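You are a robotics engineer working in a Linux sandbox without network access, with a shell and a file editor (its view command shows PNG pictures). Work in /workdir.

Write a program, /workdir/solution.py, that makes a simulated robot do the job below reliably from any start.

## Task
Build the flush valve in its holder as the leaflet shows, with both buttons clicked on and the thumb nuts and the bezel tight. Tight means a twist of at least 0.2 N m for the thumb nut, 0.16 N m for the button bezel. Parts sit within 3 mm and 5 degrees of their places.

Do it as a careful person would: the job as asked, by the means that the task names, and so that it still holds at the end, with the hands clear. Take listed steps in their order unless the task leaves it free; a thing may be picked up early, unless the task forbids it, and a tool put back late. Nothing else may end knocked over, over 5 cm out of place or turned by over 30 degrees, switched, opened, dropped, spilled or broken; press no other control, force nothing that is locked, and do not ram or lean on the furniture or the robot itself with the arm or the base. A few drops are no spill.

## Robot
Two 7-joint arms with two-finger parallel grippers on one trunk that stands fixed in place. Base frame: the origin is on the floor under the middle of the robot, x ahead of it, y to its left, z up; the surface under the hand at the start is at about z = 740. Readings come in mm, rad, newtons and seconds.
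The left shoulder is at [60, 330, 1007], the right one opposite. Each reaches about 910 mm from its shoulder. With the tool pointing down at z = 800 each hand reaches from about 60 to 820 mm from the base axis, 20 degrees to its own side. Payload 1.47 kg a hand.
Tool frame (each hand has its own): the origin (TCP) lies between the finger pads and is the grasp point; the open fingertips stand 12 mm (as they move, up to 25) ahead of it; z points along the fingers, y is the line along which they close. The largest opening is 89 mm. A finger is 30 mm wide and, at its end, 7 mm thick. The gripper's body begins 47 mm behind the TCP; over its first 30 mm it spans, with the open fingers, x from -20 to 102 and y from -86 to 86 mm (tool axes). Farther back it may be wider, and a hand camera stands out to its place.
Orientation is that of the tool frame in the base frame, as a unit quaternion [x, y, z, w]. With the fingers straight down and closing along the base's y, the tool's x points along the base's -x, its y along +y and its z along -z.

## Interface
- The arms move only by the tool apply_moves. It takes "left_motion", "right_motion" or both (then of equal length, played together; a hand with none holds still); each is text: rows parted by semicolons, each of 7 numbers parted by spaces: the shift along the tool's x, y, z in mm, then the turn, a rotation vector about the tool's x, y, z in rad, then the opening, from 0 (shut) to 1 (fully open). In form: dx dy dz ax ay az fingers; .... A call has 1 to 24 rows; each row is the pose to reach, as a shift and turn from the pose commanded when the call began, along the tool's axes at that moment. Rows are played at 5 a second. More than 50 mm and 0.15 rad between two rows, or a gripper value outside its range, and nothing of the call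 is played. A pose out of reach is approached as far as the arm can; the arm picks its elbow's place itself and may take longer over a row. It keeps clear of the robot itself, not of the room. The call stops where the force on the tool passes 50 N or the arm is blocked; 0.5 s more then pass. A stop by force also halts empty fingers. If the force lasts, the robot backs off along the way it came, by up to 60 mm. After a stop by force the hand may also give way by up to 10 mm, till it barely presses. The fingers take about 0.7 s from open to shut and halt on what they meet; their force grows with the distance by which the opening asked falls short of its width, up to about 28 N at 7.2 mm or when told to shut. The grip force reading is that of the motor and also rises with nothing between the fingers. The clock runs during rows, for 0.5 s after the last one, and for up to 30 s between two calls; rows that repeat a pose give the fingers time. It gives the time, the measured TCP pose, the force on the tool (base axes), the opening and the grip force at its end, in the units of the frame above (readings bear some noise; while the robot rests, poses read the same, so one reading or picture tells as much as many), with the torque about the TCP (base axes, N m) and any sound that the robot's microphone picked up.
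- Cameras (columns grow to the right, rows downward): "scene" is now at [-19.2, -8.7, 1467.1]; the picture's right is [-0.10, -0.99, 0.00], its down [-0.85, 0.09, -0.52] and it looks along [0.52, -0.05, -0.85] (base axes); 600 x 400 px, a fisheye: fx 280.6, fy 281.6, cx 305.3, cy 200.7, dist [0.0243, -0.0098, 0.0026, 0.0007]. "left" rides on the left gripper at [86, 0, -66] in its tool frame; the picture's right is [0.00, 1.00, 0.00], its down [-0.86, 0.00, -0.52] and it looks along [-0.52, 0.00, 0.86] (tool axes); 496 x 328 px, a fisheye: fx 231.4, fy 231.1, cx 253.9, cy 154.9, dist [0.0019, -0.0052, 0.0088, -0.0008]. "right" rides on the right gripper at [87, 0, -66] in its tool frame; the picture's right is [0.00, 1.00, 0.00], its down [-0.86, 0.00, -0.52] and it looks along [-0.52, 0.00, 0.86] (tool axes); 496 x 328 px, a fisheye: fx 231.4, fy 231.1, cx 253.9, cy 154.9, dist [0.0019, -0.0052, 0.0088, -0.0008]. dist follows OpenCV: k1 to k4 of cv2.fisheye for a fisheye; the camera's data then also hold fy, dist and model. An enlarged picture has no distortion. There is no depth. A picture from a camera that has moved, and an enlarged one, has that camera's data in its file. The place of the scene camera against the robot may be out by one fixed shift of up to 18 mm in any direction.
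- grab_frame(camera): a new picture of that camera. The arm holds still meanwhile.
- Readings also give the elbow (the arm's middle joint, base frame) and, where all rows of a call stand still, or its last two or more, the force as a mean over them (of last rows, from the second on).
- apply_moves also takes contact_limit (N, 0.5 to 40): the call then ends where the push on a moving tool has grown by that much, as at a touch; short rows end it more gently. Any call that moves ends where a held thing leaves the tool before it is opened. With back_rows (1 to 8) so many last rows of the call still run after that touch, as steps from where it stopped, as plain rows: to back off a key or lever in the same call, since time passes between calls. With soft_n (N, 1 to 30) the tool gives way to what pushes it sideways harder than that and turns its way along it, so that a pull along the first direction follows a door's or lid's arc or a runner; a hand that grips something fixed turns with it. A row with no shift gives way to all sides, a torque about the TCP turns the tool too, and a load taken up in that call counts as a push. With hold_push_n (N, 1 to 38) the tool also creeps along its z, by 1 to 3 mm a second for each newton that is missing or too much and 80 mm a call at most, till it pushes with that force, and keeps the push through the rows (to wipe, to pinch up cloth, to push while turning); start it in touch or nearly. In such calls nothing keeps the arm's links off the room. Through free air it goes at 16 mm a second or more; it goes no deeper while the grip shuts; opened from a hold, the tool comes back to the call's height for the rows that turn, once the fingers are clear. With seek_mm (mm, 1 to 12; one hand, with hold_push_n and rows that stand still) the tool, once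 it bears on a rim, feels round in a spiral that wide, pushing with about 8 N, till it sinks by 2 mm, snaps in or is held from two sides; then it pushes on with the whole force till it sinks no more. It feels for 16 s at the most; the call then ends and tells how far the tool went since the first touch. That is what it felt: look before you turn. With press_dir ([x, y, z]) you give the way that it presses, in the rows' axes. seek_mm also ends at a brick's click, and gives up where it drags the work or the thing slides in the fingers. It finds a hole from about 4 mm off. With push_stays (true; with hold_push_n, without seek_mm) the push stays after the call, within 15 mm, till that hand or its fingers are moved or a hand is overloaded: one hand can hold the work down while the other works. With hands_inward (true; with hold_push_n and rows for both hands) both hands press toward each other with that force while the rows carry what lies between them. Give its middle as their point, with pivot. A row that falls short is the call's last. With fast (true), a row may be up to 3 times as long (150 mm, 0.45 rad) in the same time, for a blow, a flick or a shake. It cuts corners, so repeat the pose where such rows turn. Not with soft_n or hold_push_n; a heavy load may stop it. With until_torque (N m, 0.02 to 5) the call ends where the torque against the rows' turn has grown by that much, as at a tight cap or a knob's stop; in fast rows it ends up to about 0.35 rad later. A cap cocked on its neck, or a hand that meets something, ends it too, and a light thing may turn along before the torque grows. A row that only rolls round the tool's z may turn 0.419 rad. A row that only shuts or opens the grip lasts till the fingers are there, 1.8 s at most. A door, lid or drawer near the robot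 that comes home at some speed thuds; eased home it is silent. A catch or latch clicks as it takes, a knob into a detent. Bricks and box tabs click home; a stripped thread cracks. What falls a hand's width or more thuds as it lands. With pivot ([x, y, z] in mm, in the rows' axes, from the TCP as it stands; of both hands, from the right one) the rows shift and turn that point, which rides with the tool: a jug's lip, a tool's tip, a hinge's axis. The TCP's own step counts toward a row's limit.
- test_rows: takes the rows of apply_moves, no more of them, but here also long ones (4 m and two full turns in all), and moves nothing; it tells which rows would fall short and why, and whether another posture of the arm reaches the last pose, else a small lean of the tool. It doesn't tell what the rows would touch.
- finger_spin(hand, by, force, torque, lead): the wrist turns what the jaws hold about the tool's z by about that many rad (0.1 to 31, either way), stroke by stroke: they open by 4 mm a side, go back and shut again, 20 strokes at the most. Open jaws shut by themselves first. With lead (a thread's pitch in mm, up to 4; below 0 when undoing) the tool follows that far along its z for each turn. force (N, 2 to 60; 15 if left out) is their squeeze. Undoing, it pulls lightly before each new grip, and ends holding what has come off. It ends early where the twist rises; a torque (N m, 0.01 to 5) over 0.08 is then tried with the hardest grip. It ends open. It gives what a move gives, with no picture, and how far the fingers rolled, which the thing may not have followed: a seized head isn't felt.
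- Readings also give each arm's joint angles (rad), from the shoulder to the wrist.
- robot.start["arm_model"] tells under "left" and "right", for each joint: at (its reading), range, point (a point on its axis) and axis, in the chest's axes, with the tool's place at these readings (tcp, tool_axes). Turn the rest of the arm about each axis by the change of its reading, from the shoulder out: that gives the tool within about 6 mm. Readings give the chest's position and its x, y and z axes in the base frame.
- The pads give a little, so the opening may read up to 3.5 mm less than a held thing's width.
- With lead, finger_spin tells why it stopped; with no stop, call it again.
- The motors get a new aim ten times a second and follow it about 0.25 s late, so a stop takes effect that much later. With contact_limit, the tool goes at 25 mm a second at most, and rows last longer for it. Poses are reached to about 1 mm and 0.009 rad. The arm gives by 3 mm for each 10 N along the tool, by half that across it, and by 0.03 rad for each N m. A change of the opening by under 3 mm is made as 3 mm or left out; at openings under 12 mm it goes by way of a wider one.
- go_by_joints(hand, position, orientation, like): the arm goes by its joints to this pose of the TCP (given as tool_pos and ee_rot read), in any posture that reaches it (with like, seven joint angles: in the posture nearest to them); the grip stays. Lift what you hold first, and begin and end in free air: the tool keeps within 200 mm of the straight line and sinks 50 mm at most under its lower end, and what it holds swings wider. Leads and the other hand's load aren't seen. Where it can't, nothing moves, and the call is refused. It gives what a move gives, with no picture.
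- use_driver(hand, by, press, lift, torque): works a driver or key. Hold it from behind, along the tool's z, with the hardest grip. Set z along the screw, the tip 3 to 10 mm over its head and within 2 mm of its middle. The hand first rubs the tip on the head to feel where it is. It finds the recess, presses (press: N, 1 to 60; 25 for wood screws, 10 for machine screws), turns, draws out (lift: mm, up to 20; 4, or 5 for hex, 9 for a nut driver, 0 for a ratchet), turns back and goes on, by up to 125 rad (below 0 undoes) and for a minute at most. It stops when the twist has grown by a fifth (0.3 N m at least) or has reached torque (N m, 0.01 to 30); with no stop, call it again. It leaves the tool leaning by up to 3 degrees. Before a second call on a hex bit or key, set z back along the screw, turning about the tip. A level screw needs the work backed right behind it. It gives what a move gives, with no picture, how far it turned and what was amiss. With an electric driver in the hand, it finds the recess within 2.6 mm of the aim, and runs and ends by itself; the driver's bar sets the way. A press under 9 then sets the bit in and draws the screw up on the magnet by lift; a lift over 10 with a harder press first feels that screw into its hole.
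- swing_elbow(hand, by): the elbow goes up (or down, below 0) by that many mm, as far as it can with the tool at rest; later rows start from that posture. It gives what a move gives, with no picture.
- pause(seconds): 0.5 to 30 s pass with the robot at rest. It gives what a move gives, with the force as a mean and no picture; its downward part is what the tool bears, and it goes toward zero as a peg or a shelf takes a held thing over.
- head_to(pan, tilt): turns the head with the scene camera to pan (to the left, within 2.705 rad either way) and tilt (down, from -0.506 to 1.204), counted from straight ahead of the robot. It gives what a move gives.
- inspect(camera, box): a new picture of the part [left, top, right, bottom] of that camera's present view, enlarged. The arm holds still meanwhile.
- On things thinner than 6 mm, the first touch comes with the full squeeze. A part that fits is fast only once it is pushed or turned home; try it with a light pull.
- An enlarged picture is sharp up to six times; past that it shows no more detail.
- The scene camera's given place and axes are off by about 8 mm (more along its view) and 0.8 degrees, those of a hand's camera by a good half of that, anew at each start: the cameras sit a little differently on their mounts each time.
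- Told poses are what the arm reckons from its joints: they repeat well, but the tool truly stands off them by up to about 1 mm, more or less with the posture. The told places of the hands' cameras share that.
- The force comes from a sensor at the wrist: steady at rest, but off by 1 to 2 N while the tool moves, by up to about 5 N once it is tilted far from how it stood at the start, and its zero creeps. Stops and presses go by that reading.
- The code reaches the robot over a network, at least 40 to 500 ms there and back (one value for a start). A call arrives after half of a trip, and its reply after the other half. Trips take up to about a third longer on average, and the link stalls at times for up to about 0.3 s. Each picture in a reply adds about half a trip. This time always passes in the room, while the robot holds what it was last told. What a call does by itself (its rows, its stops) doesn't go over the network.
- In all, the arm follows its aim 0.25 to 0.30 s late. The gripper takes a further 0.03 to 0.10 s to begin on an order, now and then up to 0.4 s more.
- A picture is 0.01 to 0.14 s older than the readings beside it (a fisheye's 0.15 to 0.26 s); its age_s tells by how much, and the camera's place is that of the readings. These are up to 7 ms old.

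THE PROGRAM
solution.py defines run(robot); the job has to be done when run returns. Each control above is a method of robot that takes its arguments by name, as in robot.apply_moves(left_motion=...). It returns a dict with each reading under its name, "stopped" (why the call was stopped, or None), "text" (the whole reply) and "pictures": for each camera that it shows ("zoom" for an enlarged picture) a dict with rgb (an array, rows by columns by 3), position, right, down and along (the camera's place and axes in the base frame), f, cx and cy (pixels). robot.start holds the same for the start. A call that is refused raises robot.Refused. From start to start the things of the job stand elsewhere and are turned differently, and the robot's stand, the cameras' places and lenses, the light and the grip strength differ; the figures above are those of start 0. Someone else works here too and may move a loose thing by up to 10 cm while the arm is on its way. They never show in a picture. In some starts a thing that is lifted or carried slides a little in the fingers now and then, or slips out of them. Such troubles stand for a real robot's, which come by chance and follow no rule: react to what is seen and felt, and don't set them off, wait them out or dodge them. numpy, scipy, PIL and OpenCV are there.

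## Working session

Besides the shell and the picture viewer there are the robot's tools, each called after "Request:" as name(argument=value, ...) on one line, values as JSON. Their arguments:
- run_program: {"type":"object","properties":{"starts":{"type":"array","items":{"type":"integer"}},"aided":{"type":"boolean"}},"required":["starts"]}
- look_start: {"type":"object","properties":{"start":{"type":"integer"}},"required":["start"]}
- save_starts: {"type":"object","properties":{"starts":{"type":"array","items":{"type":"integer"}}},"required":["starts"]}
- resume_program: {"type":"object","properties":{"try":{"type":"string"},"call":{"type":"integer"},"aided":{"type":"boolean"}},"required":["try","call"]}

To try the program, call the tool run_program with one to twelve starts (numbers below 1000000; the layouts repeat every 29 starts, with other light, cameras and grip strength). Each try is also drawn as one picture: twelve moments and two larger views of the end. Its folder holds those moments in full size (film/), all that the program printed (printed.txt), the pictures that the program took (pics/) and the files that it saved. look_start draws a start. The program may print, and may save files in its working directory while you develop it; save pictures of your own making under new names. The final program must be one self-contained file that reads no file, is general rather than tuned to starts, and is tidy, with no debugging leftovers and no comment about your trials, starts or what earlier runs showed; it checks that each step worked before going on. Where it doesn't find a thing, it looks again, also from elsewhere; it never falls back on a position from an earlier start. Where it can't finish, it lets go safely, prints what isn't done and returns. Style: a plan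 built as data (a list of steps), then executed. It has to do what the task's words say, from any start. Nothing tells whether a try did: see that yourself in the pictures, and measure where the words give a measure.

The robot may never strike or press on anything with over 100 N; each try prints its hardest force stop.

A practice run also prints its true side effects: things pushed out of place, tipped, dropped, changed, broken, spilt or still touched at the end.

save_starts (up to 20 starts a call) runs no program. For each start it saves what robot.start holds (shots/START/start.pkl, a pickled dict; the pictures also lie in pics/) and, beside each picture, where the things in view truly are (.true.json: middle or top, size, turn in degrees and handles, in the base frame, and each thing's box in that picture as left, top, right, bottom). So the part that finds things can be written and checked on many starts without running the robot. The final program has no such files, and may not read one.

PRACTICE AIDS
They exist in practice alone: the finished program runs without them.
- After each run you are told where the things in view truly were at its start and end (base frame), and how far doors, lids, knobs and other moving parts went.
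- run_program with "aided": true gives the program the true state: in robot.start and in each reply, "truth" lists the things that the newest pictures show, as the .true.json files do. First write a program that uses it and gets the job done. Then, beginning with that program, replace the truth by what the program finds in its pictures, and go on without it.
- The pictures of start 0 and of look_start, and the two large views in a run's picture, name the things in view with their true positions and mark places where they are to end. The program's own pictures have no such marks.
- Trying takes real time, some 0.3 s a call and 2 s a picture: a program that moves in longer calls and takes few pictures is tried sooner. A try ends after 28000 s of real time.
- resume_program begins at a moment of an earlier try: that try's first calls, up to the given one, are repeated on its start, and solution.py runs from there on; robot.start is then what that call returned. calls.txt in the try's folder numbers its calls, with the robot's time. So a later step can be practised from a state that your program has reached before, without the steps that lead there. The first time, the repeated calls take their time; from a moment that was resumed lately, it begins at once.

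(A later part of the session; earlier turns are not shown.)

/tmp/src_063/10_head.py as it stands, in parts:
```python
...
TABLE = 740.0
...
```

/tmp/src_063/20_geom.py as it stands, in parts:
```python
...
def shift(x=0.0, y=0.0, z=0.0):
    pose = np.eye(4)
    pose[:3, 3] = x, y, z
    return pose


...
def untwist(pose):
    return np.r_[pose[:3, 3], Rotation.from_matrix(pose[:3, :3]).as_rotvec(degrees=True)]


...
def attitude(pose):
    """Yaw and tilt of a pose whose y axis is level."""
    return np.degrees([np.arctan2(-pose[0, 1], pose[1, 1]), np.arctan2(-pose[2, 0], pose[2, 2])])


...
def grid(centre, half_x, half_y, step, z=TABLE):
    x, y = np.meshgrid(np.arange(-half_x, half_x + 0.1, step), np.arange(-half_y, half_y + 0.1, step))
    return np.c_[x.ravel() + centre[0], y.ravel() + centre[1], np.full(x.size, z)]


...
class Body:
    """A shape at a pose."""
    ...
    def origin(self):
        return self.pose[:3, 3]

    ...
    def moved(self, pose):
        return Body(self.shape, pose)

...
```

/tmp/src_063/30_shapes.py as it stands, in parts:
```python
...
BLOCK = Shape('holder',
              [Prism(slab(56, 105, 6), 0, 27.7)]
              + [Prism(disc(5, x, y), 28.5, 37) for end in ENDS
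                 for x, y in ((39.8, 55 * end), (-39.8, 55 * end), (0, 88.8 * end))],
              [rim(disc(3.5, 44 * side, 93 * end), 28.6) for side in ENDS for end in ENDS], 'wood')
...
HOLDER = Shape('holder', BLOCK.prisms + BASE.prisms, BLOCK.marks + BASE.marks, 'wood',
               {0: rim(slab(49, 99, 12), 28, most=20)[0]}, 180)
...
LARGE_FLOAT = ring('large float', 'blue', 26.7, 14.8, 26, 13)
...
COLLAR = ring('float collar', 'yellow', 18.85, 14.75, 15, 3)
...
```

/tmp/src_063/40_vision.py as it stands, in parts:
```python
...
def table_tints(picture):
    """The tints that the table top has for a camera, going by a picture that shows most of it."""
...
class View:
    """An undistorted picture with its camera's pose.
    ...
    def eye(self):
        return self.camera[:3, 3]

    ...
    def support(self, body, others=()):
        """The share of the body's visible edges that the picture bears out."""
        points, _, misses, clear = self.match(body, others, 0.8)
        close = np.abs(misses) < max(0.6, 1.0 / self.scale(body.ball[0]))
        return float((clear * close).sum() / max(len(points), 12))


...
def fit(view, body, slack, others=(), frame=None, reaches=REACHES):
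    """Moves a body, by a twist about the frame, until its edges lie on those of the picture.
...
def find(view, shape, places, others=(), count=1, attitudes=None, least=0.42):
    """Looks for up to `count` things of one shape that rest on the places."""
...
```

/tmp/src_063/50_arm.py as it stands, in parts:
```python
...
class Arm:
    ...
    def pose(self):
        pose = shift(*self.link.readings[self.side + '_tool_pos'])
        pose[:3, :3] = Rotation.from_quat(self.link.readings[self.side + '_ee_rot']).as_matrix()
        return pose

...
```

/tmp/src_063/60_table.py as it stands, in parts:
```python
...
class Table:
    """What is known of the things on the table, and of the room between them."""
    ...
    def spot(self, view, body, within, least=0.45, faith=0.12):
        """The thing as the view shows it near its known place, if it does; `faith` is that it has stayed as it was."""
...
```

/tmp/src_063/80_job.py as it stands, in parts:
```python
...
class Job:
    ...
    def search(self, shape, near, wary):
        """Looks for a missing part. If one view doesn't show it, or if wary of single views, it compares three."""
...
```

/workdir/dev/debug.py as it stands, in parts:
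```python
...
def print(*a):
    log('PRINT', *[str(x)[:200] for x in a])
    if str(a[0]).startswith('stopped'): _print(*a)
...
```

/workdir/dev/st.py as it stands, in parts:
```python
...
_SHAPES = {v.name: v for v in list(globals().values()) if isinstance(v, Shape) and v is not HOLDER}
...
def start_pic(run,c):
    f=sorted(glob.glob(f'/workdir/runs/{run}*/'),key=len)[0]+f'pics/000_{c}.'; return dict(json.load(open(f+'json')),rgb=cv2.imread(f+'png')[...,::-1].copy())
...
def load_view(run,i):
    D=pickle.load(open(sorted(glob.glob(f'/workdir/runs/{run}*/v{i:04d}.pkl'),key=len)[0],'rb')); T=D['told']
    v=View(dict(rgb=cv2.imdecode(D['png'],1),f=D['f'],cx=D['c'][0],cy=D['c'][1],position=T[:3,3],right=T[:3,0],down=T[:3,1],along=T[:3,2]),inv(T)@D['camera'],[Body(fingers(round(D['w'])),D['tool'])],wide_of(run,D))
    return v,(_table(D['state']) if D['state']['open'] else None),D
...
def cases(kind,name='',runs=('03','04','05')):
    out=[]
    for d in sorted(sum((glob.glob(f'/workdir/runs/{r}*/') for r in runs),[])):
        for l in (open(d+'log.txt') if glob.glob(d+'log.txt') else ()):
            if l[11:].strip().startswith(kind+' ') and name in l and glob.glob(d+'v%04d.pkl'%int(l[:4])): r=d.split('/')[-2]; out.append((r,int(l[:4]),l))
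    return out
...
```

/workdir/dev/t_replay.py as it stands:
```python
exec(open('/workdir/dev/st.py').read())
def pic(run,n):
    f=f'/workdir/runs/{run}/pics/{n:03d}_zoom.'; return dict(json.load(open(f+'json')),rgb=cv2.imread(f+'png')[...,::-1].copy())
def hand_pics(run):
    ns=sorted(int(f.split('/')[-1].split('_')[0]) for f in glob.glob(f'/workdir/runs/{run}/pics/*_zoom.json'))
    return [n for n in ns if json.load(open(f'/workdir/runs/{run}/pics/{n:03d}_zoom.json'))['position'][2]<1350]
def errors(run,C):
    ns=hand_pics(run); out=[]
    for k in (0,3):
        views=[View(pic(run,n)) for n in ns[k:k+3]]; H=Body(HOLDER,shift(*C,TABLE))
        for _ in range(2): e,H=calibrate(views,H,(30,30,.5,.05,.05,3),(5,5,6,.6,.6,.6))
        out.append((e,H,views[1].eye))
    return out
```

View /tmp/t.png

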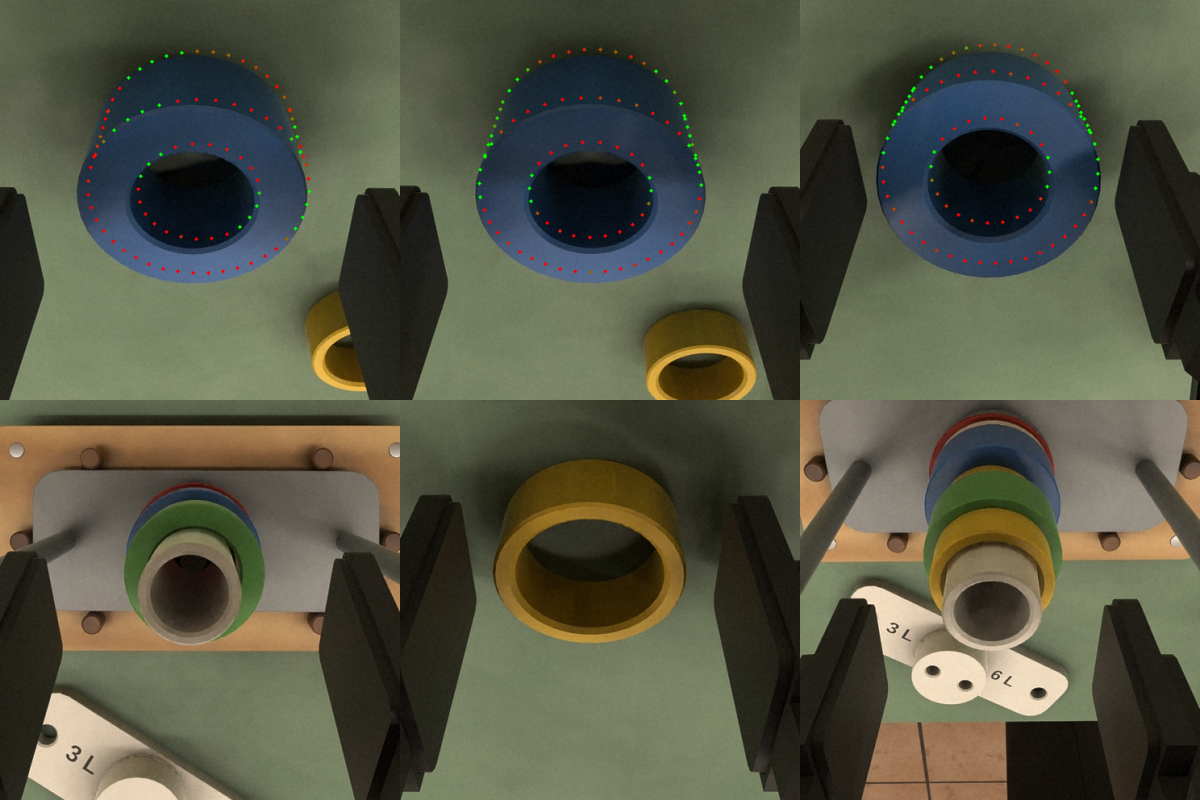

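```bash
cd /workdir; cat > /tmp/m.py <<'E'
exec(open('/workdir/dev/t_replay.py').read())
run='063_start6028'; W=start_pic(run,'left'); E=errors(run,(645,95)); print([(untwist(e),H.origin,eye) for e,H,eye in E])
print({c:table_tints(start_pic(run,c)) for c in ('left','right')},[View(pic(run,n),wide=W).ground for n in hand_pics(run)[1:5:3]])
tb=Table({}); tb.block=Body(BLOCK,shift(645,95,TABLE))
for k in (0,1):
  e=E[k][0]
  for n,sh,xy in [(n,LARGE_FLOAT,(755,290)) for n in (191,197,212,227,231,247,251)]+[(n,COLLAR,(667,253)) for n in (299,304,308)]:
    v=View(pic(run,n),e,(),W); b=Body(sh,shift(*xy,TABLE))
    f=max((fit(v,b.moved(shift(z=z)@b.pose),(6,6,6,0,0,0),reaches=(6,5,4,3,2,1.5,1,.7)) for z in (-4,0,4)),key=v.support); s=tb.spot(v,b,7,0.2,0.15)
    print(k,n,v.ground,v.eye.round(),'free',f.origin,'sup %.2f'%v.support(f),'| spot',s and (s.origin,round(s.rating,2)))
E
python /tmp/m.py; sed -n 248,262p dev/src/50_arm.py
```

```text
[(array([ 2.77, -0.8 , -3.43, -0.12,  0.56, -0.17]), array([645.04,  94.43, 739.96]), array([ 695.84,  124.02, 1075.31])), (array([ 1.48,  5.1 ,  3.89, -0.47,  0.19,  0.08]), array([645.53,  94.9 , 740.  ]), array([ 717.98,   61.83, 1051.08]))]
{'left': array([-0.11, -0.24,  4.74], dtype=float32), 'right': array([-0.13, -0.21,  4.78], dtype=float32)} [array([-0.11, -0.2 ,  4.69], dtype=float32), array([-0.08, -0.23,  4.72], dtype=float32)]
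0 191 [-0.08 -0.23  4.68] [841. 263. 965.] free [766.77 285.61 748.38] sup 0.84 | spot (array([763.29, 286.33, 740.  ]), 0.55)
0 197 [-0.08 -0.22  4.58] [841. 265. 866.] free [765.27 286.43 746.55] sup 0.98 | spot (array([763.8 , 285.81, 740.  ]), 0.28)
0 212 [-0.08 -0.22  4.49] [844. 287. 866.] free [766.3  288.73 746.71] sup 0.97 | spot (array([764.8 , 288.69, 740.  ]), 0.29)
0 227 [-0.08 -0.23  4.54] [810. 257. 891.] free [762.88 285.08 748.95] sup 0.99 | spot (array([763.22, 285.27, 740.  ]), 0.31)
0 231 [-0.08 -0.23  4.61] [810. 256. 866.] free [762.67 285.48 748.97] sup 1.00 | spot (array([761.99, 284.74, 740.  ]), 0.24)
0 247 [-0.08 -0.23  4.46] [760. 289. 914.] free [760.79 289.39 751.51] sup 1.00 | spot (array([763.65, 290.6 , 740.  ]), 0.46)
0 251 [-0.08 -0.23  4.49] [762. 288. 886.] free [760.71 289.57 752.1 ] sup 1.00 | spot (array([764.2 , 291.19, 740.  ]), 0.4)
0 299 [-0.09 -0.23  4.56] [751. 228. 956.] free [667.73 253.7  722.84] sup 0.56 | spot (array([675.74, 250.  , 740.  ]), 0.87)
0 304 [-0.07 -0.24  4.41] [752. 228. 858.] free [661.76 254.26 727.13] sup 0.43 | spot (array([674.21, 251.7 , 740.  ]), 0.66)
0 308 [-0.07 -0.23  4.72] [751. 229. 836.] free [677.03 250.26 745.78] sup 0.96 | spot (array([673.28, 251.44, 740.  ]), 0.58)
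1 191 [-0.08 -0.23  4.68] [833. 266. 962.] free [757.89 290.69 745.96] sup 0.80 | spot (array([755.4, 291.3, 740. ]), 0.77)
1 197 [-0.08 -0.22  4.58] [832. 268. 863.] free [756.77 290.99 743.96] sup 0.99 | spot (array([755.68, 289.67, 740.  ]), 0.2)
1 212 [-0.08 -0.22  4.49] [835. 288. 863.] free [757.08 290.92 744.24] sup 0.97 | spot (array([756.49, 291.  , 740.  ]), 0.3)
1 227 [-0.08 -0.23  4.54] [804. 262. 885.] free [756.68 291.23 743.92] sup 1.00 | spot (array([755.9 , 291.09, 740.  ]), 0.6)
1 231 [-0.08 -0.23  4.61] [804. 261. 861.] free [756.59 291.48 744.12] sup 0.99 | spot (array([757. , 290.7, 740. ]), 0.36)
1 247 [-0.08 -0.23  4.46] [756. 289. 905.] free [755.56 290.38 743.  ] sup 1.00 | spot (array([755.75, 290.4 , 740.  ]), 0.71)
1 251 [-0.08 -0.23  4.49] [758. 288. 878.] free [755.8  290.45 745.1 ] sup 1.00 | spot (array([755.9 , 290.45, 740.  ]), 0.45)
1 299 [-0.09 -0.23  4.56] [743. 231. 953.] free [649.17 260.47 690.32] sup 0.69 | spot (array([667.7 , 254.76, 740.  ]), 0.96)
1 304 [-0.07 -0.24  4.41] [744. 232. 855.] free [668.97 254.42 743.88] sup 1.00 | spot (array([665.84, 255.39, 740.  ]), 0.69)
1 308 [-0.07 -0.23  4.72] [743. 232. 832.] free [669.03 254.58 743.54] sup 0.98 | spot (array([665.3 , 255.61, 740.  ]), 0.65)

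    def view(self, point, radius):
        """An enlarged picture of what lies about a point."""
        self.link.call('pause', seconds=0.5)
        seen = carry(inv(self.pose @ self.mount), point)
        focal, centre = self.lens['f'], np.array([self.lens['cx'], self.lens['cy']])
        pixel = centre + focal * np.arctan2(norm(seen[:2]), seen[2]) * unit(seen[:2])
        size, half = np.array(self.lens['rgb'].shape[1::-1]), focal * np.arctan(radius / norm(seen))
        first, last = np.clip(pixel - half, 0, size), np.clip(pixel + half, 0, size)
        if (last - first < 20).any():
            raise Trouble(f'the {self.side} camera does not see the place')
        picture = self.link.call('inspect', camera=self.side, box=np.r_[first, last].tolist())['pictures']['zoom']
        return View(picture, self.camera_error, [Body(fingers(round(self.opening)), self.pose)], self.lens)
```

```bash
cd /workdir; cat > /tmp/n.py <<'E'
exec(open('/workdir/dev/t_replay.py').read())
from collections import defaultdict
Z=defaultdict(list)
for r,n,l in cases('spot','',runs=sys.argv[1:]):
    m=re.search(r'spot ([a-z ]+) \[(.*?)\] rot\[(.*?)\] r([\d.]+)',l)
    if not m or 'float' not in m.group(1) and 'nut' not in m.group(1): continue
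    try: v,tb,D=load_view(r,n)
    except Exception: continue
    p=np.array(m.group(2).split(),float)
    if abs(p[2]-740)>0.2: continue
    b=Body(_SHAPES[m.group(1)],shift(*p)); f=fit(v,b,(4,4,4,0,0,0))
    if v.support(f)>0.8: Z[r,round(untwist(inv(D['told'])@D['camera'])[2],1)].append((f.origin[2]-740,float(m.group(4))))
A=sorted((round(float(np.median([x[0] for x in z])),1),min(x[1] for x in z)) for z in Z.values()); print(A)
E
(timeout 200 python /tmp/n.py 054 062 048 > /tmp/f1.txt 2>&1 & timeout 200 python /tmp/n.py 059 047 > /tmp/f2.txt 2>&1; wait); cat /tmp/f1.txt /tmp/f2.txt | cut -c1-900
cat > /tmp/o.py <<'E'
exec(open('/workdir/dev/t_replay.py').read())
run='063_start6028'; E=errors(run,(645,95)); ns=hand_pics(run); ims=[]
for k in (0,1):
    e,H,_=E[k]
    for n in ns[3*k:3*k+3]:
        v=View(pic(run,n),e); f=fit(v,H,(9,9,9,2,2,2),reaches=(6,5,4,3,2,1.5,1)); print(k,n,v.eye.round(),'sup %.2f alone %.2f'%(v.support(H),v.support(f)),untwist(inv(H.pose)@f.pose))
        v0=View(pic(run,n)); rough=find(v0,HOLDER,grid(H.origin,45,45,3),attitudes=[attitude(H.pose)],least=0.0); a=fit(v0,rough[0],(9,9,9,2,2,2),reaches=(6,5,4,3,2,1.5,1)); print('    own error',untwist(inv(v0.told)@H.pose@inv(a.pose)@v0.told),'%.2f'%v0.support(a))
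E
python /tmp/o.py
```

```text
[(-0.1, 0.98), (0.2, 0.93), (0.3, 0.94), (0.3, 0.97), (0.3, 0.99), (0.3, 1.0), (0.4, 0.94), (0.4, 0.96), (0.4, 0.96), (0.5, 0.94), (0.5, 0.98), (0.5, 0.99), (0.6, 0.94), (0.6, 0.96), (0.6, 0.96), (0.6, 0.97), (0.6, 0.98), (0.6, 0.99), (0.6, 1.0), (0.6, 1.0), (0.7, 0.93), (0.7, 0.97), (0.7, 0.98), (0.7, 0.99), (0.7, 0.99), (0.7, 0.99), (0.8, 0.91), (0.8, 0.93), (0.8, 0.93), (0.8, 0.95), (0.8, 0.95), (0.8, 0.97), (0.9, 0.94), (0.9, 0.95), (1.0, 0.94), (1.1, 0.9), (1.2, 0.95), (1.4, 0.96), (1.9, 0.94), (2.3, 0.98), (3.3, 0.98), (3.4, 0.96)]
[(-0.5, 0.96), (-0.2, 0.95), (-0.1, 0.94), (0.1, 0.89), (0.2, 0.96), (0.3, 1.0), (0.4, 0.98), (0.4, 0.98), (0.5, 0.96), (0.5, 0.96), (0.5, 0.99), (0.5, 1.0), (0.6, 0.91), (0.6, 0.95), (0.6, 0.95), (0.6, 0.97), (0.6, 0.99), (0.6, 1.0), (0.7, 0.93), (0.7, 0.94), (0.7, 0.95), (0.7, 0.97), (0.7, 0.99), (0.7, 1.0), (0.8, 0.93), (0.8, 0.97), (0.9, 0.96), (0.9, 1.0), (1.0, 0.91), (1.0, 0.94), (1.0, 0.97), (1.1, 0.98), (1.9, 0.98), (2.1, 0.98), (2.3, 0.98), (3.0, 0.96), (3.3, 0.98), (4.2, 0.87)]
0 21 [ 650.  -19. 1054.] sup 0.84 alone 0.85 [ 0.05 -0.01 -0.13  0.   -0.01 -0.  ]
    own error [ 2.73 -0.71 -3.53 -0.12  0.57 -0.16] 0.85
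0 26 [ 696.  124. 1075.] sup 0.87 alone 0.88 [-0.11  0.04  0.2  -0.    0.03 -0.  ]
    own error [ 2.77 -0.77 -3.24 -0.1   0.58 -0.16] 0.88
0 31 [ 550.  130. 1056.] sup 0.87 alone 0.87 [ 0.14  0.02 -0.21  0.01 -0.02  0.  ]
    own error [ 2.82 -0.77 -3.61 -0.12  0.53 -0.18] 0.87
1 44 [ 612.   20. 1050.] sup 0.83 alone 0.84 [-0.2  -0.09 -0.12 -0.04  0.01  0.  ]
    own error [ 1.27  5.1   3.83 -0.51  0.2   0.09] 0.83
1 49 [ 718.   62. 1051.] sup 0.82 alone 0.83 [ 0.07  0.13 -0.06 -0.02  0.06  0.01]
    own error [ 1.85  5.44  3.95 -0.42  0.16  0.07] 0.83
1 54 [ 678.  167. 1051.] sup 0.88 alone 0.87 [-0.06 -0.13  0.25  0.01  0.02 -0.02]
    own error [ 1.35  4.88  3.99 -0.47  0.22  0.08] 0.87
```

```bash
cd /workdir; cmp solution.py /tmp/solution_063.py && echo "same as the tested file"; sed -n 1,22p solution.py; grep -c "" solution.py; grep -n "print(" solution.py; grep -n -i -E "open\(|imread|imwrite|pickle|truth|debug|trial|sleep" solution.py; cat runs/063_start*/printed.txt | grep -v "^done" | sort | uniq -c; grep -c "^done" runs/063_start*/printed.txt | tr '\n' ' '
```

```text
same as the tested file
"""Builds the flush valve in its holder, in the order of the leaflet.

Every thing is modelled as a few convex prisms. The same models serve to find things in the
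pictures, to measure how a part sits in the fingers, and to choose grips that touch nothing else.
Lengths are mm and angles degrees unless a name says otherwise; poses are 4 x 4 matrices.
"""
from collections import Counter
from contextlib import suppress
from copy import copy
from dataclasses import dataclass, field, replace
from functools import cached_property, lru_cache
from itertools import islice, product

import cv2
import numpy as np
from numpy.linalg import inv, norm
from scipy.spatial.transform import Rotation

TABLE = 740.0


class Trouble(Exception):
2398
2383:            print(f'{step.name}: {trouble}')
2395:                print('done:', steps.pop(0).name)
2397:            print(f'stopped: {reason}')
2398:            print('not done:', '; '.join(step.name for step in steps))
      1 put the large button on its rod: apply_moves was refused: row 1 steps farther than a row can; nothing moved
      3 put the large float on the tube: the large float does not lie as it seemed to
      1 put the small button on its rod: the small flush button has slipped out of the fingers
runs/063_start6004/printed.txt:24 runs/063_start6007/printed.txt:24 runs/063_start6010/printed.txt:24 runs/063_start6013/printed.txt:24 runs/063_start6016/printed.txt:24 runs/063_start6019/printed.txt:24 runs/063_start6022/printed.txt:24 runs/063_start6025/printed.txt:24 runs/063_start6028/printed.txt:24 runs/063_start6031/printed.txt:24 
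```

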